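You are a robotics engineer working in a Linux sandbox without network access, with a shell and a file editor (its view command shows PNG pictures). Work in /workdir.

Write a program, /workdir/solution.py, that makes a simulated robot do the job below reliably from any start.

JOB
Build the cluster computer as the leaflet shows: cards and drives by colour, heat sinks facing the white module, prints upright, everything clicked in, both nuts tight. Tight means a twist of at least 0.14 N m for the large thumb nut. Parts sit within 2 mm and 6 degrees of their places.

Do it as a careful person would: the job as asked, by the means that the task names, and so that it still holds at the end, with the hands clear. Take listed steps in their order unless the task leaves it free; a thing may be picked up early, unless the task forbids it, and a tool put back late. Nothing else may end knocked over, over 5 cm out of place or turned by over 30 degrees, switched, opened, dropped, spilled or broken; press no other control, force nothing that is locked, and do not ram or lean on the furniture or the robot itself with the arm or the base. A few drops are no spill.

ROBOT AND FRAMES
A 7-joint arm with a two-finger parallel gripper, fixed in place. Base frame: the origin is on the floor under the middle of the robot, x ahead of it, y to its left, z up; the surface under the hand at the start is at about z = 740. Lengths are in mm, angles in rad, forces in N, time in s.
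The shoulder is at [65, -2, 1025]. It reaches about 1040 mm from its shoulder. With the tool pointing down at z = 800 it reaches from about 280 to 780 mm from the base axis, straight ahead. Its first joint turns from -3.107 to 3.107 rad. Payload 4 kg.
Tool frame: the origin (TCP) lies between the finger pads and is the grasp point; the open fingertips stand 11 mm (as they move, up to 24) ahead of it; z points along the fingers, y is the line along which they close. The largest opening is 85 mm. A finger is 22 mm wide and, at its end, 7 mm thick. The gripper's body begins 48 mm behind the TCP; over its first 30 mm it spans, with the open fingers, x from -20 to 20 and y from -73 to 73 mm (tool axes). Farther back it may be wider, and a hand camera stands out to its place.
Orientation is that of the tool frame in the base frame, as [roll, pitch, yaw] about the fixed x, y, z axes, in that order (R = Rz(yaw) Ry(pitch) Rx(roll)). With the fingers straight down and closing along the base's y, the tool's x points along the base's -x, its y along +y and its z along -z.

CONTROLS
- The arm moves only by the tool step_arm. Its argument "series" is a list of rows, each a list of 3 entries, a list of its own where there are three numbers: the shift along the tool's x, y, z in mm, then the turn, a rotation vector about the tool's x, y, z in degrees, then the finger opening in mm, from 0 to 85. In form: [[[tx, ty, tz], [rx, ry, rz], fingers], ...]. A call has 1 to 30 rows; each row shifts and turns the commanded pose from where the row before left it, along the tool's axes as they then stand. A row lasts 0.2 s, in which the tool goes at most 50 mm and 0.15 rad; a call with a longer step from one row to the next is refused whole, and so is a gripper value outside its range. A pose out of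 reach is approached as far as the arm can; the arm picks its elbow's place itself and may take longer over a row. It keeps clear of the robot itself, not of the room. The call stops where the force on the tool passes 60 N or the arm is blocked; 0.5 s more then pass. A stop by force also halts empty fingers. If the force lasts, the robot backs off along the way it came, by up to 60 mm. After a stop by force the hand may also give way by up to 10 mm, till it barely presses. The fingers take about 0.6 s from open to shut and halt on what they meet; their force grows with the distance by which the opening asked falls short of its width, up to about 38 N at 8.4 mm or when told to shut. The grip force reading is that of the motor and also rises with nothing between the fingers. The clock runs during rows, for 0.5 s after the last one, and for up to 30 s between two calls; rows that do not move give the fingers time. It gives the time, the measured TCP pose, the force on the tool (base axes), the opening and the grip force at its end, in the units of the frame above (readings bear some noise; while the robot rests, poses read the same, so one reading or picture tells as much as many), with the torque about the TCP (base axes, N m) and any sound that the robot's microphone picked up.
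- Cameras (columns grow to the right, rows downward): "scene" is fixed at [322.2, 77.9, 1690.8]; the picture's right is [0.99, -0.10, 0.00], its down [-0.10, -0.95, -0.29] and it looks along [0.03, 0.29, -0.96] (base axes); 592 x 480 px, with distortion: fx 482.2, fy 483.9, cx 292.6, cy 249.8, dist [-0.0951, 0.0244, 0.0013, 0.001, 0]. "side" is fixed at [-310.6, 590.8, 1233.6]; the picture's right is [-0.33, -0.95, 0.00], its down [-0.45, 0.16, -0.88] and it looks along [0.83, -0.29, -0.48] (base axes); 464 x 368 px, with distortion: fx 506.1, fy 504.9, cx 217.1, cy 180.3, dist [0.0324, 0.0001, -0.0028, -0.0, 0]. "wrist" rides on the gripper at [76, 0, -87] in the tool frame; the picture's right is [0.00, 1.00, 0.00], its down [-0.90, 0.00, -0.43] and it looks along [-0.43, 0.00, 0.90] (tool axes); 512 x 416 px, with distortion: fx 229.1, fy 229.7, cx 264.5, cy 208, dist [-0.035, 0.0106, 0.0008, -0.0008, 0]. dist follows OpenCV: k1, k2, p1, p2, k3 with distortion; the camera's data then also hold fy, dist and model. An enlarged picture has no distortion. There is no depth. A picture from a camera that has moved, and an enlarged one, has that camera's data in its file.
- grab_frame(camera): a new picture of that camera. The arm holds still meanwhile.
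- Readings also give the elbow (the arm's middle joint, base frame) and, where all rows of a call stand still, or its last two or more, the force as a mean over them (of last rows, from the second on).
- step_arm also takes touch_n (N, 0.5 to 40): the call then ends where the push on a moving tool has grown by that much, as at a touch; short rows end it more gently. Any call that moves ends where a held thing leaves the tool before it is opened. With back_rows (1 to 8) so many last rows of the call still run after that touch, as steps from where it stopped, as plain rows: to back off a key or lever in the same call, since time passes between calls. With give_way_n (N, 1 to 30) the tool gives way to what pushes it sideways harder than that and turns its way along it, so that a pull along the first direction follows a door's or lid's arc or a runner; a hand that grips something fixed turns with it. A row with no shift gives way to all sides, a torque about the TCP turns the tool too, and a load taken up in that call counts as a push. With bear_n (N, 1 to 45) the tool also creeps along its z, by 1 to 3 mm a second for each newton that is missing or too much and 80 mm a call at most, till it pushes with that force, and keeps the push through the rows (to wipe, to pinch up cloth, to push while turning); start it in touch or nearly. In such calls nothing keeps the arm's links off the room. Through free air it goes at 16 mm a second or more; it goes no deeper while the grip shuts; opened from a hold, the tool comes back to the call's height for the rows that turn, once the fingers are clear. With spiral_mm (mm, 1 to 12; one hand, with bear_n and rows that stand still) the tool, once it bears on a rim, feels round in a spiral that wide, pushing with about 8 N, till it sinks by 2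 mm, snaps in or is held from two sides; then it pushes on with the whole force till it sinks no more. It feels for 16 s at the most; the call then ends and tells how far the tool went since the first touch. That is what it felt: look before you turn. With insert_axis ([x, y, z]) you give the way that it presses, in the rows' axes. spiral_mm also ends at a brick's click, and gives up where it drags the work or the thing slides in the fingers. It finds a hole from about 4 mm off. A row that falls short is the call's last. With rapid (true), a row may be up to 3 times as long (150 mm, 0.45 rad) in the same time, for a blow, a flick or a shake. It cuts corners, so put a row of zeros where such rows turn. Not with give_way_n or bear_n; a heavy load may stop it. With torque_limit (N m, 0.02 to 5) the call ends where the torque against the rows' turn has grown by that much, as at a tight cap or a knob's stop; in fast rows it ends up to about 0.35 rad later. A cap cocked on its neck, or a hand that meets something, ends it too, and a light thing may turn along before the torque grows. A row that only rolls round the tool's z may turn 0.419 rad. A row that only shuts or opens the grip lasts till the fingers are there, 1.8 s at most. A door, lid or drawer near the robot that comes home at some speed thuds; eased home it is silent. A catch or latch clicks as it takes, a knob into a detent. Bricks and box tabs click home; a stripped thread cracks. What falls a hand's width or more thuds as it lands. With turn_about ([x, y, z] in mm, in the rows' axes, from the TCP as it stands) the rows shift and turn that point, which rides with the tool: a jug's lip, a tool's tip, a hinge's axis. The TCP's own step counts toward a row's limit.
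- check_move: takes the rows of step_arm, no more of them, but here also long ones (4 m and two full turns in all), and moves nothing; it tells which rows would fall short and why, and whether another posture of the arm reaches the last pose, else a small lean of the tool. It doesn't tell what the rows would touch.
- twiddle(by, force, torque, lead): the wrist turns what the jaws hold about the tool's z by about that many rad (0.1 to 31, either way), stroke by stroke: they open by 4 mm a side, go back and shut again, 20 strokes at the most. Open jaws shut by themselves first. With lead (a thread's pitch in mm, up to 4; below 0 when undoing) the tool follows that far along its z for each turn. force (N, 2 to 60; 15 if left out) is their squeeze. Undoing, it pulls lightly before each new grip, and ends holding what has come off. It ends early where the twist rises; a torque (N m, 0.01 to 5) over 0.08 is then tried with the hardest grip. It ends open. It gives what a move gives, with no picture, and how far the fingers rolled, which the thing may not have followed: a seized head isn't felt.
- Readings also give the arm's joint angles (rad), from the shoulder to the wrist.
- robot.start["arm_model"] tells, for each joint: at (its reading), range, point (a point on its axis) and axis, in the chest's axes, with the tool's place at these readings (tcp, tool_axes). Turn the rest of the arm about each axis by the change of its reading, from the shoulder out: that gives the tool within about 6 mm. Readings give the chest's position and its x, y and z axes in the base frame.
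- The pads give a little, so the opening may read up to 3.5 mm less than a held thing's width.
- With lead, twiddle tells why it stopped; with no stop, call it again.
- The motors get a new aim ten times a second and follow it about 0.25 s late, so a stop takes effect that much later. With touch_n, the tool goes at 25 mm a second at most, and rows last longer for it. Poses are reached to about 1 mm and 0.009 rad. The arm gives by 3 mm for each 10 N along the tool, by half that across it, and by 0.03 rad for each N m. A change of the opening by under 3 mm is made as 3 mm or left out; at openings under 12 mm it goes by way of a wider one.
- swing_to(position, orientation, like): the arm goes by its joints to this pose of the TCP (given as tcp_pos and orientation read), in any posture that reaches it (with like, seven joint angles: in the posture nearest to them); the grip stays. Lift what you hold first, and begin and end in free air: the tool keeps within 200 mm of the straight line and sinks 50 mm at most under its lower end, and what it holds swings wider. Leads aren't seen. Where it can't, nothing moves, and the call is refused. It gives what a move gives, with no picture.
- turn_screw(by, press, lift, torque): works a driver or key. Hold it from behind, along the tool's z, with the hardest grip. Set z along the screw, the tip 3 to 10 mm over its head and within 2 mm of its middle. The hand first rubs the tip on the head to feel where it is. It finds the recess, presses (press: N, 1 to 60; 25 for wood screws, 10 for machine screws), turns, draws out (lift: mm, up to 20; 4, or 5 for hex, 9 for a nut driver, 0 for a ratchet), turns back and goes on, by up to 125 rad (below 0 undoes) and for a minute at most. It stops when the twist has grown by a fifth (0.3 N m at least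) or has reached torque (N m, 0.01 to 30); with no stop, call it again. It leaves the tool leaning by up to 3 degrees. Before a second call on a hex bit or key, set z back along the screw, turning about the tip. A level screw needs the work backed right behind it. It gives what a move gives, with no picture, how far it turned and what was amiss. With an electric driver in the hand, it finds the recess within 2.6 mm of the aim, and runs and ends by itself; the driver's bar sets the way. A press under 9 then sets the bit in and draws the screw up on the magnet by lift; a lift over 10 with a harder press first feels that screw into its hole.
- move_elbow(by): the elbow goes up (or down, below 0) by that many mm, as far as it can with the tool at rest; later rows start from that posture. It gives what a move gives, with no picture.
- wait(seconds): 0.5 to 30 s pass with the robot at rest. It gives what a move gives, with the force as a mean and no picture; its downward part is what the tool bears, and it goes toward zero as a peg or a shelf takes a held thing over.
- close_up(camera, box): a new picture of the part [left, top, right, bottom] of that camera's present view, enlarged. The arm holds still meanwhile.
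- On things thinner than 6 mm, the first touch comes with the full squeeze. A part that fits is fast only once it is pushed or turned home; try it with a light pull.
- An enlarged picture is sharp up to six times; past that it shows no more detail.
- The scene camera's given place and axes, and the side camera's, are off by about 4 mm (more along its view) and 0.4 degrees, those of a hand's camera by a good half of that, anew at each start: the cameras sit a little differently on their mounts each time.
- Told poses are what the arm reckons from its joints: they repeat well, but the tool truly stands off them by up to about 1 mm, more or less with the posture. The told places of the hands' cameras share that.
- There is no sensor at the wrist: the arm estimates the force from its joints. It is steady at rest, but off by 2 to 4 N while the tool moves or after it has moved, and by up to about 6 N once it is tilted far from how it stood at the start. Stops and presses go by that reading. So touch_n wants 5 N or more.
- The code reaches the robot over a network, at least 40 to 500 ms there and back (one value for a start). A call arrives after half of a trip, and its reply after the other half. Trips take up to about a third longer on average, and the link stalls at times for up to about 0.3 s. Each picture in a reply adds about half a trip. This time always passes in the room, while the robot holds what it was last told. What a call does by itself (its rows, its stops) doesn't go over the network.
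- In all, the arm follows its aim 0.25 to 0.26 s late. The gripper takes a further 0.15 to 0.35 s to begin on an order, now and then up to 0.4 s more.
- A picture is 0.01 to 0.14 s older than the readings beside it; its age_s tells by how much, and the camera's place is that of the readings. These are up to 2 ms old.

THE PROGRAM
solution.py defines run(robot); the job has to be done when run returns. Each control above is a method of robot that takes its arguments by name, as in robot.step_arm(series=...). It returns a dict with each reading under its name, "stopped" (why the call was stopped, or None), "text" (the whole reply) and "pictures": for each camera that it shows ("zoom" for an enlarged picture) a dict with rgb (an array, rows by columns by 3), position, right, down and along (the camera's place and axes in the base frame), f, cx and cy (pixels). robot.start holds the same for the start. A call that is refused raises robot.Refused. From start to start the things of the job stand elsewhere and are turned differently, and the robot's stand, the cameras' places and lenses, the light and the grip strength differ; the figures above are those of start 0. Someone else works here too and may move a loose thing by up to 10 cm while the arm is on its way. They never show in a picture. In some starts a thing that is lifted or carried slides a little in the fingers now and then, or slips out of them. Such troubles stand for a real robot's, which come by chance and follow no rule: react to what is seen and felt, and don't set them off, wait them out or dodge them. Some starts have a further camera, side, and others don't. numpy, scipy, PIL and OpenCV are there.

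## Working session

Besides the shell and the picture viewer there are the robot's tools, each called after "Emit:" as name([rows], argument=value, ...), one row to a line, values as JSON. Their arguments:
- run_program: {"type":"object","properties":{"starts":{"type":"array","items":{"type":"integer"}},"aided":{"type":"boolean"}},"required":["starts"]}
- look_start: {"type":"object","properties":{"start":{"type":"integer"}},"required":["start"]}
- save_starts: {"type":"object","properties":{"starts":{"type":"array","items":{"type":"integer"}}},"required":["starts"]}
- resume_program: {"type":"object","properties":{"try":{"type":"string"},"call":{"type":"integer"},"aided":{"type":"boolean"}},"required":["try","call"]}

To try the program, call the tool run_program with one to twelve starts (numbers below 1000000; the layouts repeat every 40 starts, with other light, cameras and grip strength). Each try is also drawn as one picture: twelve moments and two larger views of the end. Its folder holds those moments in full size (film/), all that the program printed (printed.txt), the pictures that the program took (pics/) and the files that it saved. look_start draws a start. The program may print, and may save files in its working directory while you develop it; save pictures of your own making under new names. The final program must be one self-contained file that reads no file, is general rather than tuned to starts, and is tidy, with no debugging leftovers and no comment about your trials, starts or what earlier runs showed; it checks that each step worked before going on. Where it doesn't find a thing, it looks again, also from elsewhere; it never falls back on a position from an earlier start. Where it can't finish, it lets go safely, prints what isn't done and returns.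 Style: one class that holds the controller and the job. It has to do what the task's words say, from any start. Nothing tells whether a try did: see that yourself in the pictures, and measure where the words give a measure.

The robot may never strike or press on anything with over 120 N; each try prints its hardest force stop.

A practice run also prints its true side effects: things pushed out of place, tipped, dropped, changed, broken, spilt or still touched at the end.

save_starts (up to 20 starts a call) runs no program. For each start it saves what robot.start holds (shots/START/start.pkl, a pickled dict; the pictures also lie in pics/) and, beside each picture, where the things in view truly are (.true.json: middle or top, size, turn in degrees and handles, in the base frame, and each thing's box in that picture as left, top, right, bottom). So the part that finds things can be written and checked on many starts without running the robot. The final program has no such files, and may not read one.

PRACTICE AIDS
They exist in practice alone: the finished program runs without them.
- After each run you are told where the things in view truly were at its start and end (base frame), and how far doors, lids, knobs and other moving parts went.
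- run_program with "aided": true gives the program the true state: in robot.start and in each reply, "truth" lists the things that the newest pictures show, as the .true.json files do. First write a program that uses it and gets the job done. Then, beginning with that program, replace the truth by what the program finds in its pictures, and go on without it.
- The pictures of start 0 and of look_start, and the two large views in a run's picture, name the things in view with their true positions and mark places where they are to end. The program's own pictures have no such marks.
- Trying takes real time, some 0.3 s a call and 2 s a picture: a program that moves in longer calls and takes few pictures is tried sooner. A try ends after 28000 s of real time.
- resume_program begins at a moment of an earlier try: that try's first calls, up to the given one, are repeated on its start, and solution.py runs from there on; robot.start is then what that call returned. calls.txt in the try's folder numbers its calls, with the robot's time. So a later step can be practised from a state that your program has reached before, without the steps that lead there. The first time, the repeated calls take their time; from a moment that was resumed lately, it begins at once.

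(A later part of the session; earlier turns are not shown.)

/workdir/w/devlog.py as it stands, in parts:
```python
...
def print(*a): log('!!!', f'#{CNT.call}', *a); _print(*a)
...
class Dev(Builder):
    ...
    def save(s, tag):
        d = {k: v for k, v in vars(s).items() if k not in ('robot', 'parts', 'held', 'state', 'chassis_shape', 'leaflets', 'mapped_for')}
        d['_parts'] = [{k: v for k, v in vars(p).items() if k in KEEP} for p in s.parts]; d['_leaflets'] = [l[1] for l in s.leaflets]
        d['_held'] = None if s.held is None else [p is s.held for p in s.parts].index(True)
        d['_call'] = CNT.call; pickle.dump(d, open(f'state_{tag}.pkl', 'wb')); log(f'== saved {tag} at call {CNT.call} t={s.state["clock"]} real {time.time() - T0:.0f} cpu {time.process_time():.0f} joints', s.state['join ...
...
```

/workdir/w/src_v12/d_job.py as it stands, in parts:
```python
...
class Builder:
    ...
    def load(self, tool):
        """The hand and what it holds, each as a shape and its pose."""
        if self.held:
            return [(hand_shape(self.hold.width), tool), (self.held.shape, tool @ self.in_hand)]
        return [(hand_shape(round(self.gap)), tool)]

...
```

Emit:
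run_program(starts=[6028,6000,6002,6005,6006,6007,6008,6012,6013,6015,6016,6017], aided=false)

```text
start 6028: the program ran to its end; ended at 1187 s after 543 calls; force stops 0; side effects: none; picture: runs/037_start6028/film.png
truly, at the start (base frame, mm): cluster chassis middle [244.0, 495.0, 789.0], turned 145.0 degrees; cream card guide middle [155.0, 673.0, 760.0], turned -40.0 degrees; cream card guide middle [196.0, 729.0, 760.0], turned 98.0 degrees; cooling fan middle [488.0, 424.0, 765.0], turned 171.0 degrees; silver pillar middle [299.0, 645.0, 785.0], turned -34.0 degrees; silver pillar middle [335.0, 621.0, 785.0], turned -34.0 degrees; black top plate middle [196.0, 363.0, 754.0], turned -43.0 degrees; green backplane middle [-16.0, 537.0, 755.0], turned -19.0 degrees; orange power module middle [322.0, 353.0, 754.0], turned 55.0 degrees; white network module middle [308.0, 217.0, 754.0], turned 175.0 degrees; red compute card middle [88.0, 629.0, 782.0], turned -57.0 degrees; red flash drive middle [382.0, 384.0, 763.0], turned -46.0 degrees; yellow compute card middle [55.0, 679.0, 782.0], turned -57.0 degrees; yellow flash drive middle [426.0, 338.0, 763.0], turned -46.0 degrees; green compute card middle [105.0, 604.0, 782.0], turned -57.0 degrees; green flash drive middle [360.0, 407.0, 763.0], turned -46.0 degrees
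truly, at the end (base frame, mm): cluster chassis middle [245.0, 495.0, 789.0], turned 144.0 degrees; cream card guide middle [271.0, 531.0, 769.0], turned -36.0 degrees; cream card guide middle [230.0, 474.0, 769.0], turned 144.0 degrees; cooling fan middle [218.0, 458.0, 774.0], turned 144.0 degrees; silver pillar middle [323.0, 451.0, 786.0], turned -40.0 degrees; silver pillar middle [177.0, 555.0, 786.0], turned -10.0 degrees; black top plate middle [251.0, 503.0, 825.0], turned -36.0 degrees; green backplane middle [250.0, 503.0, 761.0], turned 144.0 degrees; orange power module middle [305.0, 464.0, 771.0], turned 144.0 degrees; white network module middle [196.0, 542.0, 771.0], turned 144.0 degrees; red compute card middle [280.0, 481.0, 798.0], turned 144.0 degrees; red flash drive middle [281.0, 481.0, 846.0], turned -36.0 degrees; yellow compute card middle [259.0, 496.0, 798.0], turned 144.0 degrees; yellow flash drive middle [260.0, 496.0, 846.0], turned -36.0 degrees; green compute card middle [238.0, 512.0, 798.0], turned 144.0 degrees; green flash drive middle [240.0, 511.0, 846.0], turned -35.0 degrees
The cluster computer is built.

start 6000: the program ran to its end; ended at 1001 s after 501 calls; force stops 0; side effects: none; picture: runs/037_start6000/film.png
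truly, at the start (base frame, mm): cluster chassis middle [410.0, 380.0, 789.0], turned -37.0 degrees; cream card guide middle [370.0, 590.0, 760.0], turned -34.0 degrees; cream card guide middle [417.0, 625.0, 760.0], turned -53.0 degrees; cooling fan middle [581.0, 449.0, 765.0], turned 153.0 degrees; silver pillar middle [480.0, 526.0, 785.0], turned -31.0 degrees; silver pillar middle [517.0, 504.0, 785.0], turned -31.0 degrees; black top plate middle [361.0, 217.0, 754.0], turned -39.0 degrees; green backplane middle [208.0, 372.0, 758.0], turned 160.0 degrees; orange power module middle [532.0, 217.0, 754.0], turned 60.0 degrees; white network module middle [518.0, 138.0, 754.0], turned 94.0 degrees; red compute card middle [268.0, 486.0, 782.0], turned -42.0 degrees; red flash drive middle [569.0, 284.0, 763.0], turned -42.0 degrees; yellow compute card middle [223.0, 527.0, 782.0], turned -42.0 degrees; yellow flash drive middle [617.0, 242.0, 763.0], turned -42.0 degrees; green compute card middle [290.0, 466.0, 782.0], turned -42.0 degrees; green flash drive middle [545.0, 306.0, 763.0], turned -42.0 degrees
truly, at the end (base frame, mm): cluster chassis middle [410.0, 379.0, 789.0], turned -37.0 degrees; cream card guide middle [425.0, 399.0, 769.0], turned -37.0 degrees; cream card guide middle [383.0, 343.0, 769.0], turned 143.0 degrees; cooling fan middle [437.0, 416.0, 774.0], turned 143.0 degrees; silver pillar middle [475.0, 317.0, 786.0], turned -27.0 degrees; silver pillar middle [332.0, 425.0, 786.0], turned -9.0 degrees; black top plate middle [403.0, 372.0, 825.0], turned -37.0 degrees; green backplane middle [404.0, 371.0, 761.0], turned -37.0 degrees; orange power module middle [350.0, 412.0, 771.0], turned -38.0 degrees; white network module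 middle [457.0, 331.0, 771.0], turned -37.0 degrees; red compute card middle [374.0, 394.0, 798.0], turned -37.0 degrees; red flash drive middle [373.0, 395.0, 846.0], turned -37.0 degrees; yellow compute card middle [395.0, 378.0, 798.0], turned -37.0 degrees; yellow flash drive middle [394.0, 379.0, 846.0], turned -38.0 degrees; green compute card middle [416.0, 362.0, 798.0], turned -37.0 degrees; green flash drive middle [414.0, 363.0, 846.0], turned -37.0 degrees
The cluster computer is built.

start 6002: the program ran to its end; ended at 1027 s after 509 calls; force stops 0; side effects: none; picture: runs/037_start6002/film.png
truly, at the start (base frame, mm): cluster chassis middle [249.0, 486.0, 789.0], turned -45.0 degrees; cream card guide middle [174.0, 679.0, 760.0], turned -64.0 degrees; cream card guide middle [247.0, 845.0, 760.0], turned -115.0 degrees; cooling fan middle [471.0, 441.0, 765.0], turned -21.0 degrees; silver pillar middle [261.0, 614.0, 785.0], turned -30.0 degrees; silver pillar middle [300.0, 592.0, 785.0], turned -30.0 degrees; black top plate middle [213.0, 315.0, 754.0], turned -39.0 degrees; green backplane middle [-11.0, 536.0, 758.0], turned -46.0 degrees; orange power module middle [312.0, 348.0, 754.0], turned 113.0 degrees; white network module middle [391.0, 331.0, 754.0], turned -80.0 degrees; red compute card middle [97.0, 613.0, 782.0], turned -65.0 degrees; red flash drive middle [420.0, 404.0, 763.0], turned -52.0 degrees; yellow compute card middle [71.0, 667.0, 782.0], turned -65.0 degrees; yellow flash drive middle [460.0, 354.0, 763.0], turned -52.0 degrees; green compute card middle [109.0, 586.0, 782.0], turned -65.0 degrees; green flash drive middle [400.0, 429.0, 763.0], turned -52.0 degrees
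truly, at the end (base frame, mm): cluster chassis middle [249.0, 486.0, 789.0], turned -45.0 degrees; cream card guide middle [266.0, 504.0, 769.0], turned -45.0 degrees; cream card guide middle [217.0, 454.0, 769.0], turned 135.0 degrees; cooling fan middle [281.0, 519.0, 774.0], turned -45.0 degrees; silver pillar middle [178.0, 542.0, 786.0], turned -23.0 degrees; silver pillar middle [305.0, 416.0, 786.0], turned -55.0 degrees; black top plate middle [242.0, 479.0, 825.0], turned -45.0 degrees; green backplane middle [241.0, 479.0, 761.0], turned -45.0 degrees; orange power module middle [194.0, 526.0, 771.0], turned -45.0 degrees; white network module middle [289.0, 432.0, 771.0], turned -45.0 degrees; red compute card middle [215.0, 505.0, 798.0], turned -45.0 degrees; red flash drive middle [214.0, 507.0, 846.0], turned -45.0 degrees; yellow compute card middle [234.0, 487.0, 798.0], turned -45.0 degrees; yellow flash drive middle [233.0, 488.0, 846.0], turned -45.0 degrees; green compute card middle [252.0, 468.0, 798.0], turned -45.0 degrees; green flash drive middle [252.0, 470.0, 847.0], turned -45.0 degrees
The cluster computer is built.

start 6005: the program ran to its end; ended at 978 s after 510 calls; force stops 0; side effects: none; picture: runs/037_start6005/film.png
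truly, at the start (base frame, mm): cluster chassis middle [347.0, 393.0, 789.0], turned -49.0 degrees; cream card guide middle [261.0, 579.0, 760.0], turned -60.0 degrees; cream card guide middle [297.0, 637.0, 760.0], turned -55.0 degrees; cooling fan middle [600.0, 344.0, 765.0], turned 109.0 degrees; silver pillar middle [375.0, 548.0, 785.0], turned -63.0 degrees; silver pillar middle [395.0, 509.0, 785.0], turned -63.0 degrees; black top plate middle [327.0, 205.0, 754.0], turned -55.0 degrees; green backplane middle [105.0, 409.0, 757.0], turned -16.0 degrees; orange power module middle [469.0, 198.0, 754.0], turned -48.0 degrees; white network module middle [466.0, 133.0, 754.0], turned -141.0 degrees; red compute card middle [195.0, 511.0, 782.0], turned -46.0 degrees; red flash drive middle [503.0, 275.0, 763.0], turned -66.0 degrees; yellow compute card middle [153.0, 554.0, 782.0], turned -46.0 degrees; yellow flash drive middle [529.0, 216.0, 763.0], turned -66.0 degrees; green compute card middle [216.0, 489.0, 782.0], turned -46.0 degrees; green flash drive middle [490.0, 304.0, 763.0], turned -66.0 degrees
truly, at the end (base frame, mm): cluster chassis middle [347.0, 393.0, 789.0], turned -48.0 degrees; cream card guide middle [314.0, 363.0, 769.0], turned 132.0 degrees; cream card guide middle [366.0, 410.0, 769.0], turned -49.0 degrees; cooling fan middle [382.0, 424.0, 774.0], turned 132.0 degrees; silver pillar middle [400.0, 320.0, 786.0], turned -82.0 degrees; silver pillar middle [280.0, 454.0, 786.0], turned -51.0 degrees; black top plate middle [340.0, 388.0, 825.0], turned -48.0 degrees; green backplane middle [340.0, 387.0, 761.0], turned -48.0 degrees; orange power module middle [296.0, 437.0, 771.0], turned -48.0 degrees; white network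 module middle [385.0, 337.0, 771.0], turned -48.0 degrees; red compute card middle [315.0, 415.0, 798.0], turned -48.0 degrees; red flash drive middle [314.0, 416.0, 846.0], turned -49.0 degrees; yellow compute card middle [333.0, 395.0, 798.0], turned -48.0 degrees; yellow flash drive middle [332.0, 397.0, 846.0], turned -48.0 degrees; green compute card middle [350.0, 376.0, 798.0], turned -48.0 degrees; green flash drive middle [349.0, 377.0, 846.0], turned -49.0 degrees
The cluster computer is built.

start 6006: the program ran to its end; ended at 2351 s after 785 calls; force stops 0; side effects: none; picture: runs/037_start6006/film.png
truly, at the start (base frame, mm): cluster chassis middle [269.0, 439.0, 789.0], turned -46.0 degrees; cream card guide middle [183.0, 644.0, 760.0], turned -54.0 degrees; cream card guide middle [231.0, 696.0, 760.0], turned 140.0 degrees; cooling fan middle [504.0, 456.0, 765.0], turned -114.0 degrees; silver pillar middle [304.0, 614.0, 785.0], turned -77.0 degrees; silver pillar middle [314.0, 572.0, 785.0], turned -77.0 degrees; black top plate middle [271.0, 231.0, 754.0], turned -40.0 degrees; green backplane middle [93.0, 428.0, 758.0], turned 128.0 degrees; orange power module middle [362.0, 260.0, 754.0], turned -21.0 degrees; white network module middle [421.0, 246.0, 754.0], turned -148.0 degrees; red compute card middle [127.0, 557.0, 782.0], turned -38.0 degrees; red flash drive middle [436.0, 346.0, 763.0], turned -38.0 degrees; yellow compute card middle [80.0, 594.0, 782.0], turned -38.0 degrees; yellow flash drive middle [487.0, 307.0, 763.0], turned -38.0 degrees; green compute card middle [151.0, 539.0, 782.0], turned -38.0 degrees; green flash drive middle [411.0, 366.0, 763.0], turned -38.0 degrees
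truly, at the end (base frame, mm): cluster chassis middle [269.0, 438.0, 789.0], turned -46.0 degrees; cream card guide middle [287.0, 456.0, 769.0], turned -46.0 degrees; cream card guide middle [237.0, 407.0, 769.0], turned 134.0 degrees; cooling fan middle [302.0, 470.0, 774.0], turned 134.0 degrees; silver pillar middle [393.0, 640.0, 746.0], turned 30.0 degrees; silver pillar middle [200.0, 495.0, 786.0], turned -66.0 degrees; black top plate middle [271.0, 231.0, 754.0], turned -40.0 degrees; green backplane middle [262.0, 431.0, 761.0], turned -46.0 degrees; orange power module middle [215.0, 479.0, 771.0], turned -47.0 degrees; white network module middle [309.0, 383.0, 771.0], turned -45.0 degrees; red compute card middle [236.0, 458.0, 798.0], turned -46.0 degrees; red flash drive middle [436.0, 346.0, 763.0], turned -38.0 degrees; yellow compute card middle [255.0, 439.0, 798.0], turned -46.0 degrees; yellow flash drive middle [487.0, 307.0, 763.0], turned -38.0 degrees; green compute card middle [273.0, 420.0, 798.0], turned -46.0 degrees; green flash drive middle [411.0, 366.0, 763.0], turned -38.0 degrees
pillar: it would not go into its seat
pillar: it would not go into its seat
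pillar: it would not go into its seat
pillar: the arm was held up on its way
pillar: the fingers did not close on it squarely
pillar: the fingers did not close on it squarely
pillar: the hand has no room to take it
pillar: the hand has no room to take it
pillar: it is not where it was seen
pillar: the hand has no room to take it
pillar: the hand has no room to take it
pillar: the hand has no room to take it
pillar: the hand has no room to take it
Stopping: the pillar could not be built in.
Not built in: pillar, plate, nut, nut, blue drive, green drive, yellow drive, red drive.

start 6007: the program ran to its end; ended at 1071 s after 548 calls; force stops 0; side effects: none; picture: runs/037_start6007/film.png
truly, at the start (base frame, mm): cluster chassis middle [406.0, 385.0, 789.0], turned -44.0 degrees; cream card guide middle [321.0, 573.0, 760.0], turned -35.0 degrees; cream card guide middle [369.0, 646.0, 760.0], turned -59.0 degrees; cooling fan middle [671.0, 300.0, 765.0], turned 22.0 degrees; silver pillar middle [483.0, 487.0, 785.0], turned -45.0 degrees; silver pillar middle [515.0, 456.0, 785.0], turned -45.0 degrees; black top plate middle [353.0, 213.0, 754.0], turned -44.0 degrees; green backplane middle [173.0, 432.0, 756.0], turned 137.0 degrees; orange power module middle [441.0, 224.0, 754.0], turned -43.0 degrees; white network module middle [519.0, 192.0, 754.0], turned -39.0 degrees; red compute card middle [273.0, 515.0, 782.0], turned -47.0 degrees; red flash drive middle [557.0, 275.0, 763.0], turned -53.0 degrees; yellow compute card middle [232.0, 559.0, 782.0], turned -47.0 degrees; yellow flash drive middle [595.0, 224.0, 763.0], turned -53.0 degrees; green compute card middle [294.0, 493.0, 782.0], turned -47.0 degrees;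 green flash drive middle [537.0, 301.0, 763.0], turned -53.0 degrees
truly, at the end (base frame, mm): cluster chassis middle [402.0, 381.0, 789.0], turned -46.0 degrees; cream card guide middle [420.0, 398.0, 769.0], turned -46.0 degrees; cream card guide middle [370.0, 350.0, 769.0], turned 134.0 degrees; cooling fan middle [435.0, 413.0, 774.0], turned 134.0 degrees; silver pillar middle [457.0, 309.0, 786.0], turned -52.0 degrees; silver pillar middle [333.0, 439.0, 786.0], turned -23.0 degrees; black top plate middle [395.0, 374.0, 825.0], turned -46.0 degrees; green backplane middle [395.0, 374.0, 761.0], turned -46.0 degrees; orange power module middle [349.0, 423.0, 771.0], turned -47.0 degrees; white network module middle [441.0, 325.0, 772.0], turned -46.0 degrees; red compute card middle [369.0, 401.0, 798.0], turned -47.0 degrees; red flash drive middle [368.0, 402.0, 846.0], turned -46.0 degrees; yellow compute card middle [387.0, 382.0, 798.0], turned -46.0 degrees; yellow flash drive middle [386.0, 383.0, 846.0], turned -47.0 degrees; green compute card middle [405.0, 363.0, 798.0], turned -46.0 degrees; green flash drive middle [404.0, 364.0, 846.0], turned -46.0 degrees
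backplane: it is not where it was seen
plate: it would not go into its seat
The cluster computer is built.

start 6008: the program ran to its end; ended at 912 s after 497 calls; force stops 0; side effects: none; picture: runs/037_start6008/film.png
truly, at the start (base frame, mm): cluster chassis middle [390.0, 345.0, 789.0], turned -45.0 degrees; cream card guide middle [286.0, 548.0, 760.0], turned -33.0 degrees; cream card guide middle [431.0, 547.0, 760.0], turned -48.0 degrees; cooling fan middle [598.0, 334.0, 765.0], turned -28.0 degrees; silver pillar middle [382.0, 534.0, 785.0], turned -41.0 degrees; silver pillar middle [415.0, 505.0, 785.0], turned -41.0 degrees; black top plate middle [381.0, 138.0, 754.0], turned -41.0 degrees; green backplane middle [213.0, 319.0, 758.0], turned 144.0 degrees; orange power module middle [470.0, 208.0, 754.0], turned -21.0 degrees; white network module middle [501.0, 163.0, 754.0], turned -52.0 degrees; red compute card middle [244.0, 472.0, 782.0], turned -40.0 degrees; red flash drive middle [542.0, 236.0, 763.0], turned -45.0 degrees; yellow compute card middle [198.0, 511.0, 782.0], turned -40.0 degrees; yellow flash drive middle [587.0, 191.0, 763.0], turned -45.0 degrees; green compute card middle [267.0, 453.0, 782.0], turned -40.0 degrees; green flash drive middle [519.0, 259.0, 763.0], turned -45.0 degrees
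truly, at the end (base frame, mm): cluster chassis middle [390.0, 345.0, 789.0], turned -45.0 degrees; cream card guide middle [359.0, 313.0, 769.0], turned 135.0 degrees; cream card guide middle [408.0, 363.0, 769.0], turned -45.0 degrees; cooling fan middle [423.0, 377.0, 774.0], turned -45.0 degrees; silver pillar middle [447.0, 275.0, 786.0], turned -55.0 degrees; silver pillar middle [319.0, 402.0, 786.0], turned -31.0 degrees; black top plate middle [383.0, 338.0, 825.0], turned -44.0 degrees; green backplane middle [383.0, 338.0, 761.0], turned -45.0 degrees; orange power module middle [336.0, 385.0, 771.0], turned -45.0 degrees; white network module middle [431.0, 291.0, 771.0], turned -45.0 degrees; red compute card middle [357.0, 364.0, 798.0], turned -45.0 degrees; red flash drive middle [356.0, 366.0, 846.0], turned -44.0 degrees; yellow compute card middle [376.0, 346.0, 798.0], turned -45.0 degrees; yellow flash drive middle [375.0, 347.0, 846.0], turned -46.0 degrees; green compute card middle [394.0, 327.0, 798.0], turned -44.0 degrees; green flash drive middle [393.0, 329.0, 846.0], turned -45.0 degrees
The cluster computer is built.

start 6012: the program ran to its end; ended at 1050 s after 501 calls; force stops 0; side effects: none; picture: runs/037_start6012/film.png
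truly, at the start (base frame, mm): cluster chassis middle [341.0, 443.0, 789.0], turned -52.0 degrees; cream card guide middle [243.0, 673.0, 760.0], turned -53.0 degrees; cream card guide middle [140.0, 388.0, 760.0], turned -56.0 degrees; cooling fan middle [535.0, 239.0, 765.0], turned -12.0 degrees; silver pillar middle [387.0, 597.0, 785.0], turned -59.0 degrees; silver pillar middle [409.0, 559.0, 785.0], turned -59.0 degrees; black top plate middle [345.0, 233.0, 754.0], turned -55.0 degrees; green backplane middle [164.0, 451.0, 758.0], turned -45.0 degrees; orange power module middle [490.0, 451.0, 754.0], turned -39.0 degrees; white network module middle [417.0, 277.0, 754.0], turned 125.0 degrees; red compute card middle [203.0, 601.0, 782.0], turned -37.0 degrees; red flash drive middle [524.0, 373.0, 763.0], turned -36.0 degrees; yellow compute card middle [155.0, 637.0, 782.0], turned -37.0 degrees; yellow flash drive middle [576.0, 335.0, 763.0], turned -36.0 degrees; green compute card middle [227.0, 583.0, 782.0], turned -37.0 degrees; green flash drive middle [498.0, 391.0, 763.0], turned -36.0 degrees
truly, at the end (base frame, mm): cluster chassis middle [340.0, 442.0, 789.0], turned -53.0 degrees; cream card guide middle [304.0, 415.0, 769.0], turned 127.0 degrees; cream card guide middle [360.0, 457.0, 769.0], turned -52.0 degrees; cooling fan middle [376.0, 470.0, 774.0], turned -53.0 degrees; silver pillar middle [386.0, 365.0, 786.0], turned -52.0 degrees; silver pillar middle [277.0, 508.0, 786.0], turned -52.0 degrees; black top plate middle [331.0, 436.0, 825.0], turned -52.0 degrees; green backplane middle [332.0, 436.0, 761.0], turned -53.0 degrees; orange power module middle [291.0, 490.0, 772.0], turned -53.0 degrees; white network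 module middle [372.0, 383.0, 771.0], turned -52.0 degrees; red compute card middle [309.0, 467.0, 798.0], turned -53.0 degrees; red flash drive middle [307.0, 469.0, 846.0], turned -53.0 degrees; yellow compute card middle [325.0, 445.0, 798.0], turned -53.0 degrees; yellow flash drive middle [324.0, 447.0, 846.0], turned -54.0 degrees; green compute card middle [341.0, 424.0, 798.0], turned -53.0 degrees; green flash drive middle [340.0, 426.0, 846.0], turned -51.0 degrees
The cluster computer is built.

start 6013: the program ran to its end; ended at 1290 s after 656 calls; force stops 0; side effects: none; picture: runs/037_start6013/film.png
truly, at the start (base frame, mm): cluster chassis middle [476.0, 428.0, 789.0], turned -39.0 degrees; cream card guide middle [371.0, 607.0, 760.0], turned -43.0 degrees; cream card guide middle [421.0, 676.0, 760.0], turned -100.0 degrees; cooling fan middle [708.0, 381.0, 765.0], turned 83.0 degrees; silver pillar middle [511.0, 550.0, 785.0], turned -55.0 degrees; silver pillar middle [536.0, 514.0, 785.0], turned -55.0 degrees; black top plate middle [438.0, 225.0, 754.0], turned -49.0 degrees; green backplane middle [285.0, 376.0, 758.0], turned -43.0 degrees; orange power module middle [519.0, 261.0, 754.0], turned -155.0 degrees; white network module middle [584.0, 218.0, 754.0], turned -99.0 degrees; red compute card middle [300.0, 501.0, 782.0], turned -49.0 degrees; red flash drive middle [597.0, 301.0, 763.0], turned -43.0 degrees; yellow compute card middle [260.0, 547.0, 782.0], turned -49.0 degrees; yellow flash drive middle [644.0, 257.0, 763.0], turned -43.0 degrees; green compute card middle [319.0, 479.0, 782.0], turned -49.0 degrees; green flash drive middle [574.0, 322.0, 763.0], turned -43.0 degrees
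truly, at the end (base frame, mm): cluster chassis middle [475.0, 428.0, 789.0], turned -39.0 degrees; cream card guide middle [491.0, 448.0, 769.0], turned -39.0 degrees; cream card guide middle [447.0, 393.0, 769.0], turned 141.0 degrees; cooling fan middle [504.0, 464.0, 774.0], turned -39.0 degrees; silver pillar middle [539.0, 364.0, 786.0], turned -64.0 degrees; silver pillar middle [399.0, 476.0, 786.0], turned -34.0 degrees; black top plate middle [469.0, 421.0, 825.0], turned -39.0 degrees; green backplane middle [469.0, 420.0, 761.0], turned -39.0 degrees; orange power module middle [417.0, 462.0, 771.0], turned -38.0 degrees; white network module middle [522.0, 379.0, 771.0], turned -39.0 degrees; red compute card middle [441.0, 444.0, 798.0], turned -39.0 degrees; red flash drive middle [440.0, 444.0, 846.0], turned -39.0 degrees; yellow compute card middle [460.0, 427.0, 798.0], turned -39.0 degrees; yellow flash drive middle [459.0, 428.0, 846.0], turned -39.0 degrees; green compute card middle [481.0, 411.0, 798.0], turned -39.0 degrees; green flash drive middle [480.0, 413.0, 846.0], turned -38.0 degrees
nut: it is not where it was seen
The cluster computer is built.

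start 6015: the program ran to its end; ended at 1447 s after 581 calls; force stops 0; side effects: none; picture: runs/037_start6015/film.png
truly, at the start (base frame, mm): cluster chassis middle [473.0, 128.0, 789.0], turned -87.0 degrees; cream card guide middle [558.0, 277.0, 760.0], turned -11.0 degrees; cream card guide middle [579.0, 366.0, 760.0], turned 12.0 degrees; cooling fan middle [610.0, -36.0, 765.0], turned -165.0 degrees; silver pillar middle [582.0, 200.0, 785.0], turned -82.0 degrees; silver pillar middle [588.0, 156.0, 785.0], turned -82.0 degrees; black top plate middle [359.0, 68.0, 754.0], turned -87.0 degrees; green backplane middle [291.0, 327.0, 758.0], turned -51.0 degrees; orange power module middle [370.0, -72.0, 754.0], turned -17.0 degrees; white network module middle [458.0, -89.0, 754.0], turned 172.0 degrees; red compute card middle [443.0, 327.0, 782.0], turned -79.0 degrees; red flash drive middle [525.0, -64.0, 763.0], turned -87.0 degrees; yellow compute card middle [432.0, 386.0, 782.0], turned -79.0 degrees; yellow flash drive middle [529.0, -128.0, 763.0], turned -87.0 degrees; green compute card middle [449.0, 298.0, 782.0], turned -79.0 degrees; green flash drive middle [524.0, -32.0, 763.0], turned -87.0 degrees
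truly, at the end (base frame, mm): cluster chassis middle [474.0, 128.0, 789.0], turned -87.0 degrees; cream card guide middle [429.0, 126.0, 769.0], turned 93.0 degrees; cream card guide middle [498.0, 129.0, 769.0], turned -87.0 degrees; cooling fan middle [520.0, 131.0, 774.0], turned 93.0 degrees; silver pillar middle [459.0, 218.0, 786.0], turned -79.0 degrees; silver pillar middle [469.0, 37.0, 786.0], turned -61.0 degrees; black top plate middle [464.0, 128.0, 825.0], turned -87.0 degrees; green backplane middle [464.0, 128.0, 761.0], turned -87.0 degrees; orange power module middle [460.0, 195.0, 771.0], turned -87.0 degrees; white network module middle [467.0, 61.0, 771.0], turned -88.0 degrees; red compute card middle [462.0, 165.0, 798.0], turned -87.0 degrees; red flash drive middle [462.0, 166.0, 846.0], turned 92.0 degrees; yellow compute card middle [463.0, 139.0, 798.0], turned -87.0 degrees; yellow flash drive middle [463.0, 140.0, 846.0], turned -88.0 degrees; green compute card middle [465.0, 113.0, 798.0], turned -87.0 degrees; green flash drive middle [465.0, 114.0, 846.0], turned -88.0 degrees
red drive: it slipped out of the fingers
red drive: the hand has no room to take it
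The cluster computer is built.

start 6016: the program ran to its end; ended at 983 s after 518 calls; force stops 0; side effects: none; picture: runs/037_start6016/film.png
truly, at the start (base frame, mm): cluster chassis middle [354.0, 364.0, 789.0], turned -43.0 degrees; cream card guide middle [151.0, 588.0, 760.0], turned -132.0 degrees; cream card guide middle [250.0, 547.0, 760.0], turned 140.0 degrees; cooling fan middle [535.0, 349.0, 765.0], turned -39.0 degrees; silver pillar middle [340.0, 521.0, 785.0], turned -28.0 degrees; silver pillar middle [379.0, 501.0, 785.0], turned -28.0 degrees; black top plate middle [343.0, 182.0, 754.0], turned -50.0 degrees; green backplane middle [165.0, 327.0, 758.0], turned -42.0 degrees; orange power module middle [423.0, 227.0, 754.0], turned 122.0 degrees; white network module middle [473.0, 170.0, 754.0], turned 119.0 degrees; red compute card middle [196.0, 478.0, 782.0], turned -63.0 degrees; red flash drive middle [506.0, 275.0, 763.0], turned -30.0 degrees; yellow compute card middle [169.0, 532.0, 782.0], turned -63.0 degrees; yellow flash drive middle [562.0, 244.0, 763.0], turned -30.0 degrees; green compute card middle [209.0, 452.0, 782.0], turned -63.0 degrees; green flash drive middle [478.0, 291.0, 763.0], turned -30.0 degrees
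truly, at the end (base frame, mm): cluster chassis middle [355.0, 364.0, 789.0], turned -43.0 degrees; cream card guide middle [372.0, 383.0, 769.0], turned -43.0 degrees; cream card guide middle [324.0, 331.0, 769.0], turned 137.0 degrees; cooling fan middle [386.0, 398.0, 774.0], turned -42.0 degrees; silver pillar middle [282.0, 418.0, 786.0], turned -40.0 degrees; silver pillar middle [414.0, 295.0, 786.0], turned -44.0 degrees; black top plate middle [348.0, 357.0, 825.0], turned -42.0 degrees; green backplane middle [348.0, 357.0, 761.0], turned -43.0 degrees; orange power module middle [299.0, 402.0, 771.0], turned -43.0 degrees; white network module middle [397.0, 311.0, 771.0], turned -43.0 degrees; red compute card middle [321.0, 382.0, 798.0], turned -42.0 degrees; red flash drive middle [321.0, 384.0, 847.0], turned -42.0 degrees; yellow compute card middle [340.0, 364.0, 798.0], turned -43.0 degrees; yellow flash drive middle [339.0, 366.0, 846.0], turned -43.0 degrees; green compute card middle [359.0, 347.0, 798.0], turned -42.0 degrees; green flash drive middle [358.0, 348.0, 846.0], turned -43.0 degrees
The cluster computer is built.

start 6017: the program ran to its end; ended at 1118 s after 521 calls; force stops 0; side effects: none; picture: runs/037_start6017/film.png
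truly, at the start (base frame, mm): cluster chassis middle [371.0, 451.0, 789.0], turned -49.0 degrees; cream card guide middle [260.0, 661.0, 760.0], turned 137.0 degrees; cream card guide middle [328.0, 667.0, 760.0], turned 145.0 degrees; cooling fan middle [565.0, 372.0, 765.0], turned 94.0 degrees; silver pillar middle [444.0, 610.0, 785.0], turned -46.0 degrees; silver pillar middle [474.0, 578.0, 785.0], turned -46.0 degrees; black top plate middle [304.0, 279.0, 754.0], turned -41.0 degrees; green backplane middle [112.0, 476.0, 755.0], turned 133.0 degrees; orange power module middle [467.0, 269.0, 754.0], turned 102.0 degrees; white network module middle [427.0, 162.0, 754.0], turned -30.0 degrees; red compute card middle [200.0, 558.0, 782.0], turned -58.0 degrees; red flash drive middle [503.0, 338.0, 763.0], turned -47.0 degrees; yellow compute card middle [168.0, 609.0, 782.0], turned -58.0 degrees; yellow flash drive middle [546.0, 291.0, 763.0], turned -47.0 degrees; green compute card middle [215.0, 532.0, 782.0], turned -58.0 degrees; green flash drive middle [481.0, 361.0, 763.0], turned -47.0 degrees
truly, at the end (base frame, mm): cluster chassis middle [371.0, 451.0, 789.0], turned -50.0 degrees; cream card guide middle [391.0, 467.0, 769.0], turned -50.0 degrees; cream card guide middle [337.0, 422.0, 769.0], turned 131.0 degrees; cooling fan middle [406.0, 481.0, 774.0], turned 130.0 degrees; silver pillar middle [305.0, 514.0, 786.0], turned -31.0 degrees; silver pillar middle [422.0, 376.0, 786.0], turned -58.0 degrees; black top plate middle [363.0, 445.0, 825.0], turned -50.0 degrees; green backplane middle [363.0, 445.0, 761.0], turned -50.0 degrees; orange power module middle [320.0, 496.0, 771.0], turned -50.0 degrees; white network module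 middle [407.0, 394.0, 771.0], turned -51.0 degrees; red compute card middle [339.0, 474.0, 798.0], turned -50.0 degrees; red flash drive middle [338.0, 475.0, 846.0], turned -50.0 degrees; yellow compute card middle [357.0, 453.0, 798.0], turned -50.0 degrees; yellow flash drive middle [356.0, 455.0, 846.0], turned -51.0 degrees; green compute card middle [373.0, 433.0, 798.0], turned -50.0 degrees; green flash drive middle [372.0, 435.0, 846.0], turned -51.0 degrees
yellow card: it went beside its seat
The cluster computer is built.
```

```bash
cd /workdir && cat > w/mz.py <<'E'
from PIL import Image, ImageDraw
import glob,sys
run=sys.argv[1]
allp=sorted(glob.glob(f'runs/{run}/pics/*_zoom.png'),key=lambda f:int(f.split('/')[-1].split('_')[0]))
calls=[l.split() for l in open(f'runs/{run}/calls.txt')]
cu=[int(c[0]) for c in calls if c[-1]=='close_up']
m=dict(zip(cu,allp))
sel=[]
for a in sys.argv[2:]:
    if '-' in a: lo,hi=map(int,a.split('-')); sel+=[c for c in cu if lo<=c<=hi]
    else: sel.append(int(a))
n=4 if len(sel)<=16 else 6; w=1600//n; h=w*13//16
W=Image.new('RGB',(n*w,((len(sel)+n-1)//n)*h))
for i,c in enumerate(sel):
    im=Image.open(m[c]).convert('RGB'); im.thumbnail((w,h))
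    ImageDraw.Draw(im).text((4,4),f'{c} {m[c].split("/")[-1][:3]}',fill=(255,255,0))
    W.paste(im,((i%n)*w,(i//n)*h))
W.save('w/m.png')
E
sed -n 255,400p runs/037_start6006/calls.txt | awk '{printf "%s %s %s; ", $1,$2,substr($4,1,5)}'; python3 w/mz.py 037_start6006 280-375
```

```text
255 471.6 step_; 256 472.0 close; 257 475.2 step_; 258 475.6 close; 259 477.0 step_; 260 479.1 step_; 261 479.4 close; 262 481.2 step_; 263 482.6 step_; 264 485.1 step_; 265 485.4 close; 266 486.9 step_; 267 488.1 step_; 268 488.5 close; 269 490.0 step_; 270 490.3 close; 271 495.8 step_; 272 496.2 close; 273 498.1 step_; 274 499.5 step_; 275 499.9 close; 276 502.9 step_; 277 503.3 close; 278 504.7 step_; 279 506.8 step_; 280 507.2 close; 281 508.8 step_; 282 510.4 step_; 283 513.1 step_; 284 513.5 close; 285 515.2 step_; 286 515.5 close; 287 517.3 step_; 288 518.4 step_; 289 518.8 close; 290 521.0 step_; 291 521.5 close; 292 533.2 step_; 293 533.6 close; 294 535.8 step_; 295 536.9 step_; 296 537.3 close; 297 539.0 step_; 298 540.1 step_; 299 540.5 close; 300 542.1 step_; 301 542.5 close; 302 544.6 step_; 303 545.1 close; 304 556.9 step_; 305 557.3 close; 306 559.6 step_; 307 560.8 step_; 308 561.2 close; 309 562.8 step_; 310 564.0 step_; 311 564.5 close; 312 566.7 step_; 313 567.0 close; 314 579.1 step_; 315 579.5 close; 316 581.8 step_; 317 584.8 step_; 318 585.1 close; 319 587.1 step_; 320 589.0 step_; 321 590.4 step_; 322 592.0 step_; 323 593.8 step_; 324 594.2 close; 325 598.8 step_; 326 599.2 close; 327 603.6 step_; 328 604.1 close; 329 623.3 step_; 330 623.7 close; 331 624.3 close; 332 628.3 step_; 333 628.7 close; 334 629.3 close; 335 633.4 step_; 336 633.8 close; 337 634.4 close; 338 658.6 step_; 339 658.9 close; 340 663.4 step_; 341 663.8 close; 342 668.2 step_; 343 668.6 close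; 344 688.2 step_; 345 689.2 step_; 346 689.6 close; 347 694.1 step_; 348 694.5 close; 349 699.0 step_; 350 699.5 close; 351 717.9 step_; 352 719.5 step_; 353 719.9 close; 354 724.4 step_; 355 724.8 close; 356 729.3 step_; 357 729.6 close; 358 745.6 step_; 359 746.0 close; 360 750.4 step_; 361 750.8 close; 362 755.4 step_; 363 755.8 close; 364 773.9 step_; 365 774.3 close; 366 774.9 close; 367 777.5 step_; 368 778.0 close; 369 778.6 close; 370 781.2 step_; 371 781.6 close; 372 782.1 close; 373 785.0 step_; 374 785.3 close; 375 785.8 close; 376 788.7 step_; 377 789.2 close; 378 789.7 close; 379 792.0 step_; 380 792.4 close; 381 792.9 close; 382 817.7 step_; 383 818.0 close; 384 822.5 step_; 385 822.9 close; 386 827.4 step_; 387 827.7 close; 388 846.2 step_; 389 847.5 step_; 390 847.8 close; 391 852.3 step_; 392 852.6 close; 393 857.1 step_; 394 857.5 close; 395 875.1 step_; 396 875.5 close; 397 879.9 step_; 398 880.3 close; 399 884.8 step_; 400 885.2 close; 
```

View /workdir/w/m.png

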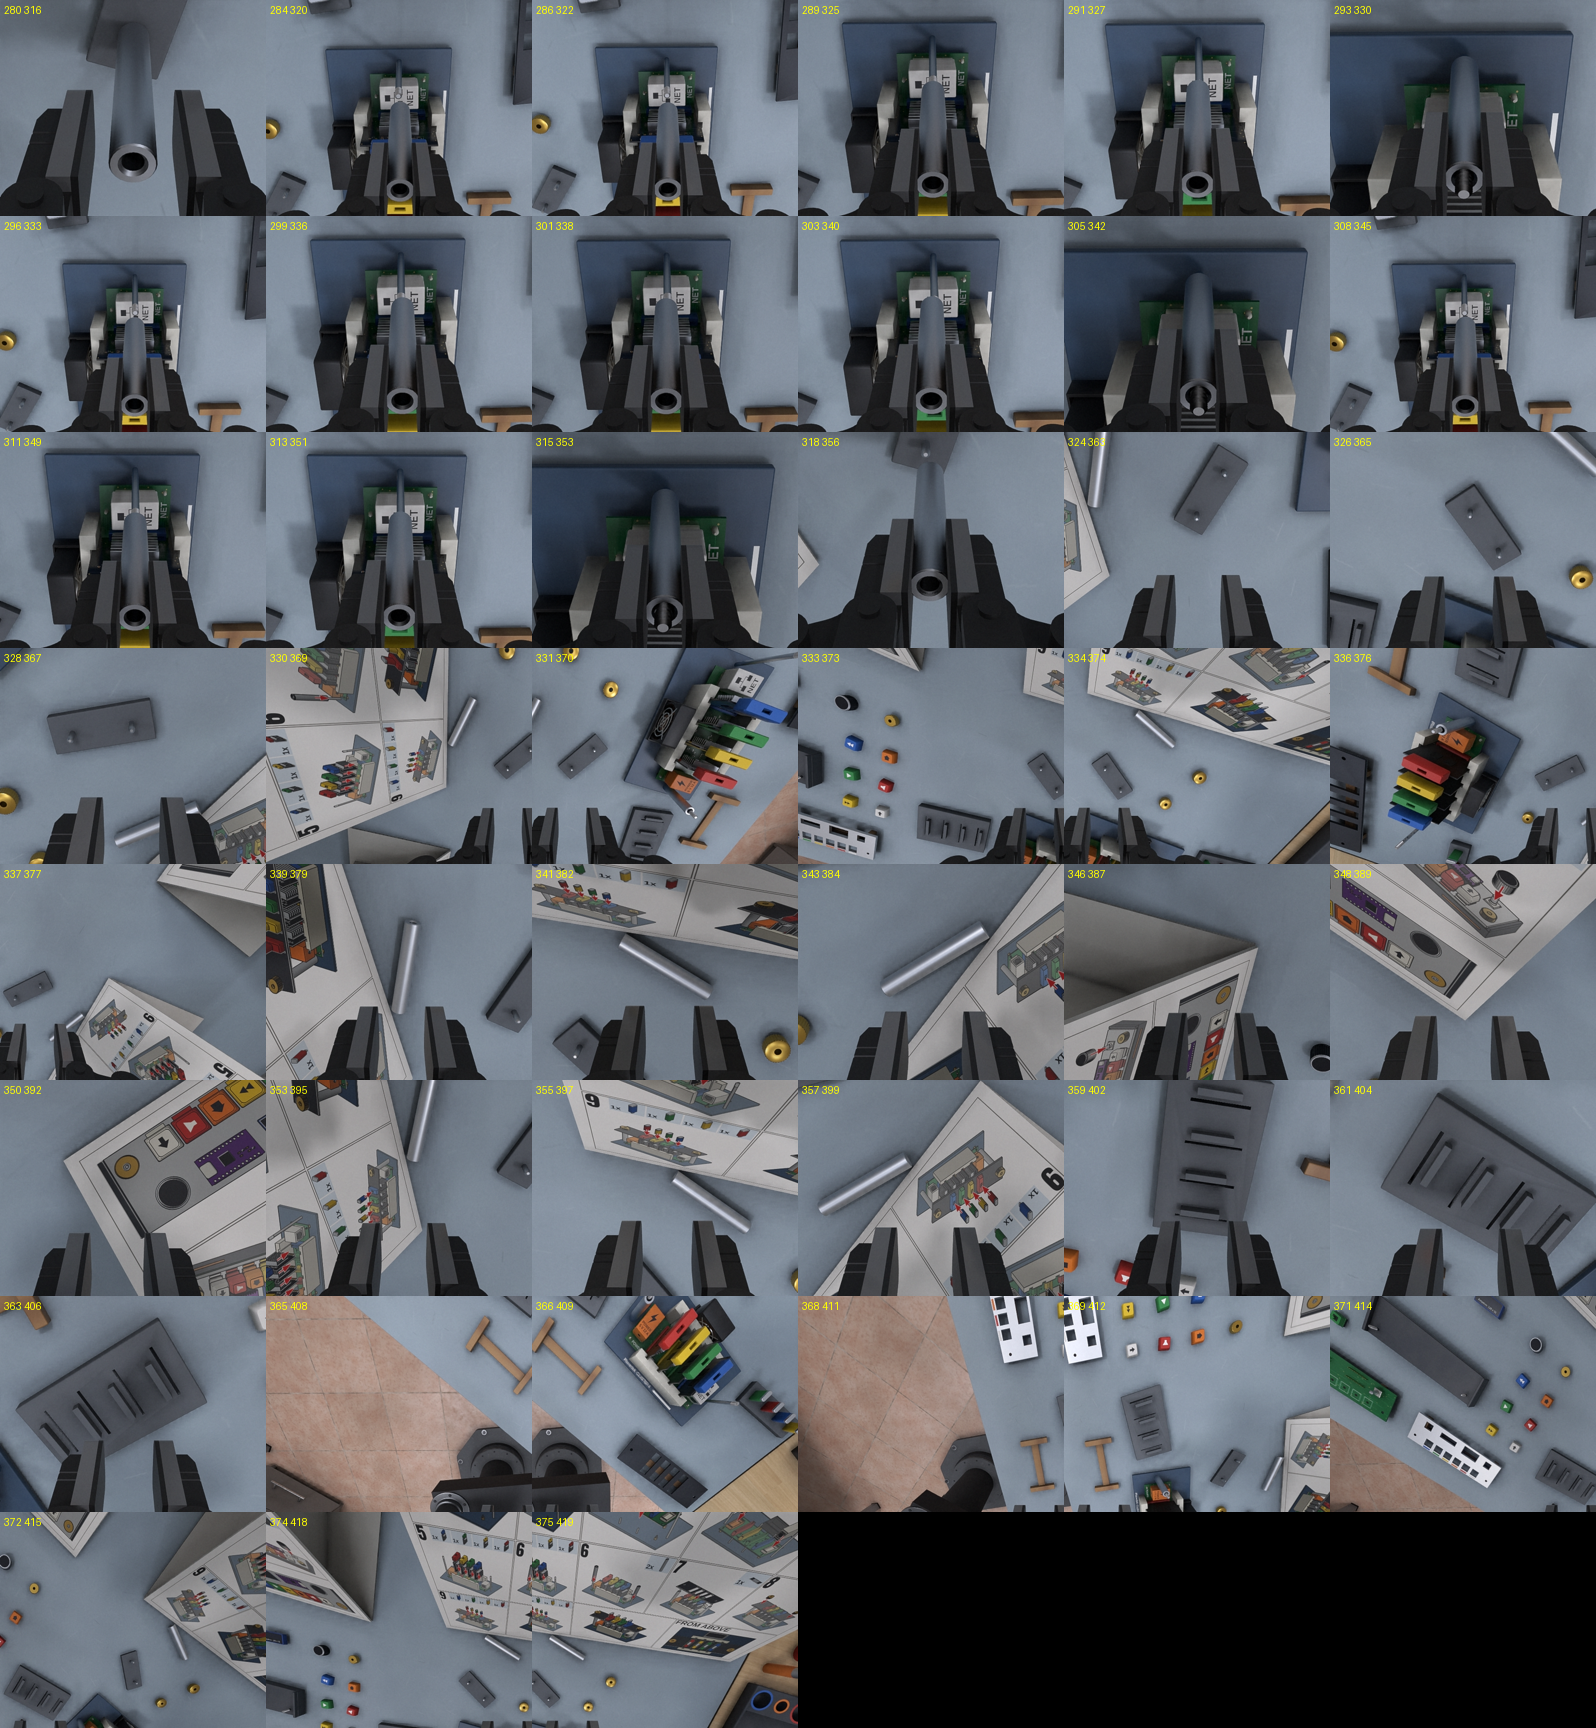

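View /workdir/runs/037_start6006/film.png

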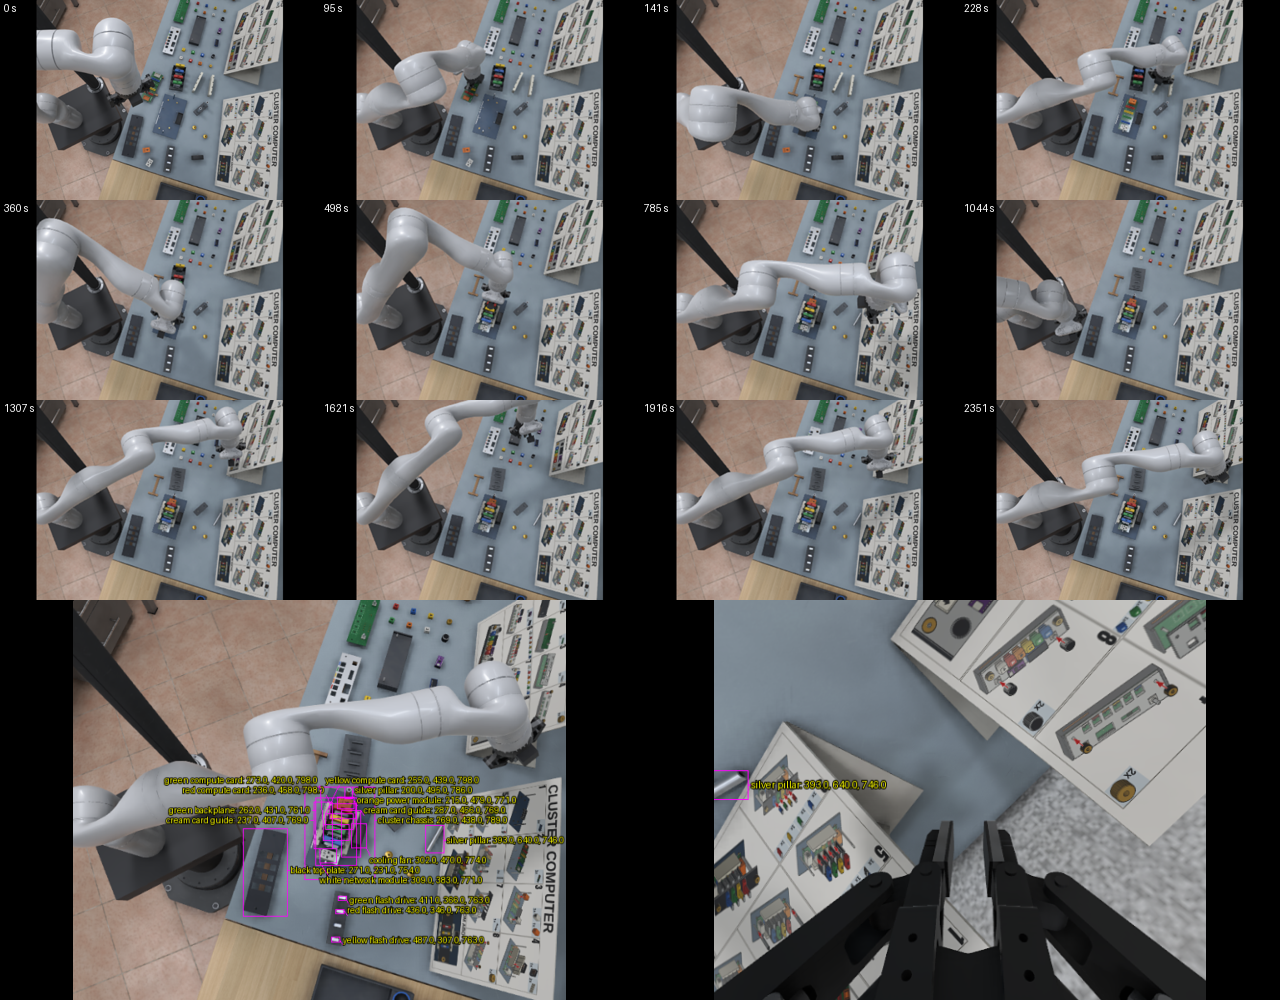

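```bash
cd /workdir && python3 - <<'E'
import json,glob
run='037_start6006'
allp=sorted(glob.glob(f'runs/{run}/pics/*_zoom.png'),key=lambda f:int(f.split('/')[-1].split('_')[0]))
calls=[l.split() for l in open(f'runs/{run}/calls.txt')]
cu=[int(c[0]) for c in calls if c[-1]=='close_up']
m=dict(zip(cu,allp))
print(open(m[293][:-4]+'.json').read())
for c in cu:
    if 262<=c<=324:
        j=json.load(open(m[c][:-4]+'.json')); print(c,j['position'],j['along'])
E
python3 w/mz.py 037_start6006 383-470; sed -n 400,520p runs/037_start6006/calls.txt | awk '{printf "%s %s %s; ", $1,$2,substr($4,1,5)}'
```

```text
{"position": [380.0, 308.7, 922.0], "right": [-0.7223, -0.6916, -0.0004], "down": [-0.618, 0.6451, 0.4494], "along": [-0.3105, 0.3248, -0.8933], "f": 779.8, "cx": 257.3, "cy": 142.9, "age_s": 0.02}
265 [252.5, 440.6, 1024.1] [-0.2973, 0.3117, -0.9025]
268 [252.7, 440.6, 1005.6] [-0.2972, 0.3116, -0.9025]
270 [253.5, 440.2, 1005.8] [-0.2972, 0.3116, -0.9026]
272 [253.3, 440.4, 914.3] [-0.2971, 0.3108, -0.9029]
275 [253.5, 440.2, 959.2] [-0.2969, 0.3118, -0.9026]
277 [341.4, 548.7, 969.8] [-0.2093, 0.3719, -0.9044]
280 [342.8, 548.2, 913.7] [-0.2187, 0.375, -0.9009]
284 [375.8, 309.7, 1023.6] [-0.2961, 0.3181, -0.9006]
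286 [383.4, 306.6, 1026.4] [-0.3265, 0.3312, -0.8853]
289 [384.4, 306.6, 1007.6] [-0.3265, 0.3306, -0.8855]
291 [385.0, 307.2, 1000.8] [-0.3261, 0.3306, -0.8856]
293 [380.0, 308.7, 922.0] [-0.3105, 0.3248, -0.8933]
296 [383.4, 307.3, 1025.8] [-0.321, 0.3251, -0.8896]
299 [383.8, 305.6, 1006.8] [-0.3249, 0.3315, -0.8857]
301 [384.3, 307.0, 1006.9] [-0.3248, 0.3312, -0.886]
303 [385.0, 307.5, 1000.5] [-0.3246, 0.3313, -0.8859]
305 [380.3, 308.5, 921.5] [-0.3133, 0.3294, -0.8907]
308 [383.9, 306.3, 1025.8] [-0.3238, 0.3264, -0.888]
311 [385.1, 305.8, 1006.4] [-0.3298, 0.334, -0.8829]
313 [385.3, 306.2, 999.7] [-0.3303, 0.3339, -0.8829]
315 [379.5, 307.3, 921.1] [-0.3086, 0.3363, -0.8898]
318 [345.7, 541.9, 946.3] [-0.2416, 0.4051, -0.8818]
324 [375.5, 540.5, 1026.2] [-0.2987, 0.3077, -0.9034]
400 885.2 close; 401 905.1 step_; 402 906.2 step_; 403 909.1 step_; 404 910.2 step_; 405 911.6 step_; 406 914.5 step_; 407 914.9 close; 408 915.5 close; 409 918.5 step_; 410 918.8 close; 411 919.4 close; 412 921.8 step_; 413 922.2 close; 414 922.7 close; 415 925.6 step_; 416 926.0 close; 417 926.5 close; 418 929.4 step_; 419 929.7 close; 420 930.3 close; 421 932.7 step_; 422 933.1 close; 423 933.7 close; 424 956.9 step_; 425 957.3 close; 426 961.8 step_; 427 962.2 close; 428 966.8 step_; 429 967.2 close; 430 986.2 step_; 431 988.4 step_; 432 988.8 close; 433 993.3 step_; 434 993.6 close; 435 998.1 step_; 436 998.5 close; 437 1016.4 step_; 438 1016.7 close; 439 1021.2 step_; 440 1021.6 close; 441 1026.0 step_; 442 1026.4 close; 443 1044.4 step_; 444 1046.7 step_; 445 1047.1 close; 446 1051.5 step_; 447 1051.9 close; 448 1056.4 step_; 449 1056.8 close; 450 1075.8 step_; 451 1076.1 close; 452 1079.4 step_; 453 1079.8 close; 454 1081.5 step_; 455 1083.0 step_; 456 1084.8 step_; 457 1086.9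 step_; 458 1087.3 close; 459 1090.5 step_; 460 1090.9 close; 461 1092.6 step_; 462 1094.1 step_; 463 1095.5 step_; 464 1099.0 step_; 465 1099.3 close; 466 1099.8 close; 467 1103.9 step_; 468 1104.2 close; 469 1104.9 close; 470 1109.0 step_; 471 1109.4 close; 472 1110.0 close; 473 1130.3 step_; 474 1130.7 close; 475 1135.2 step_; 476 1135.6 close; 477 1140.0 step_; 478 1140.5 close; 479 1156.6 step_; 480 1158.3 step_; 481 1158.7 close; 482 1163.2 step_; 483 1163.6 close; 484 1168.0 step_; 485 1168.4 close; 486 1185.6 step_; 487 1186.7 step_; 488 1187.2 close; 489 1191.6 step_; 490 1192.0 close; 491 1196.6 step_; 492 1197.1 close; 493 1218.9 step_; 494 1220.7 step_; 495 1221.1 close; 496 1225.5 step_; 497 1225.9 close; 498 1230.3 step_; 499 1230.7 close; 500 1253.8 step_; 501 1256.3 step_; 502 1259.7 step_; 503 1261.3 step_; 504 1262.7 step_; 505 1264.2 step_; 506 1266.5 step_; 507 1268.6 step_; 508 1269.1 close; 509 1269.7 close; 510 1273.8 step_; 511 1274.2 close; 512 1274.7 close; 513 1278.8 step_; 514 1279.2 close; 515 1279.7 close; 516 1306.6 step_; 517 1307.0 close; 518 1311.4 step_; 519 1311.8 close; 520 1316.3 step_; 
```

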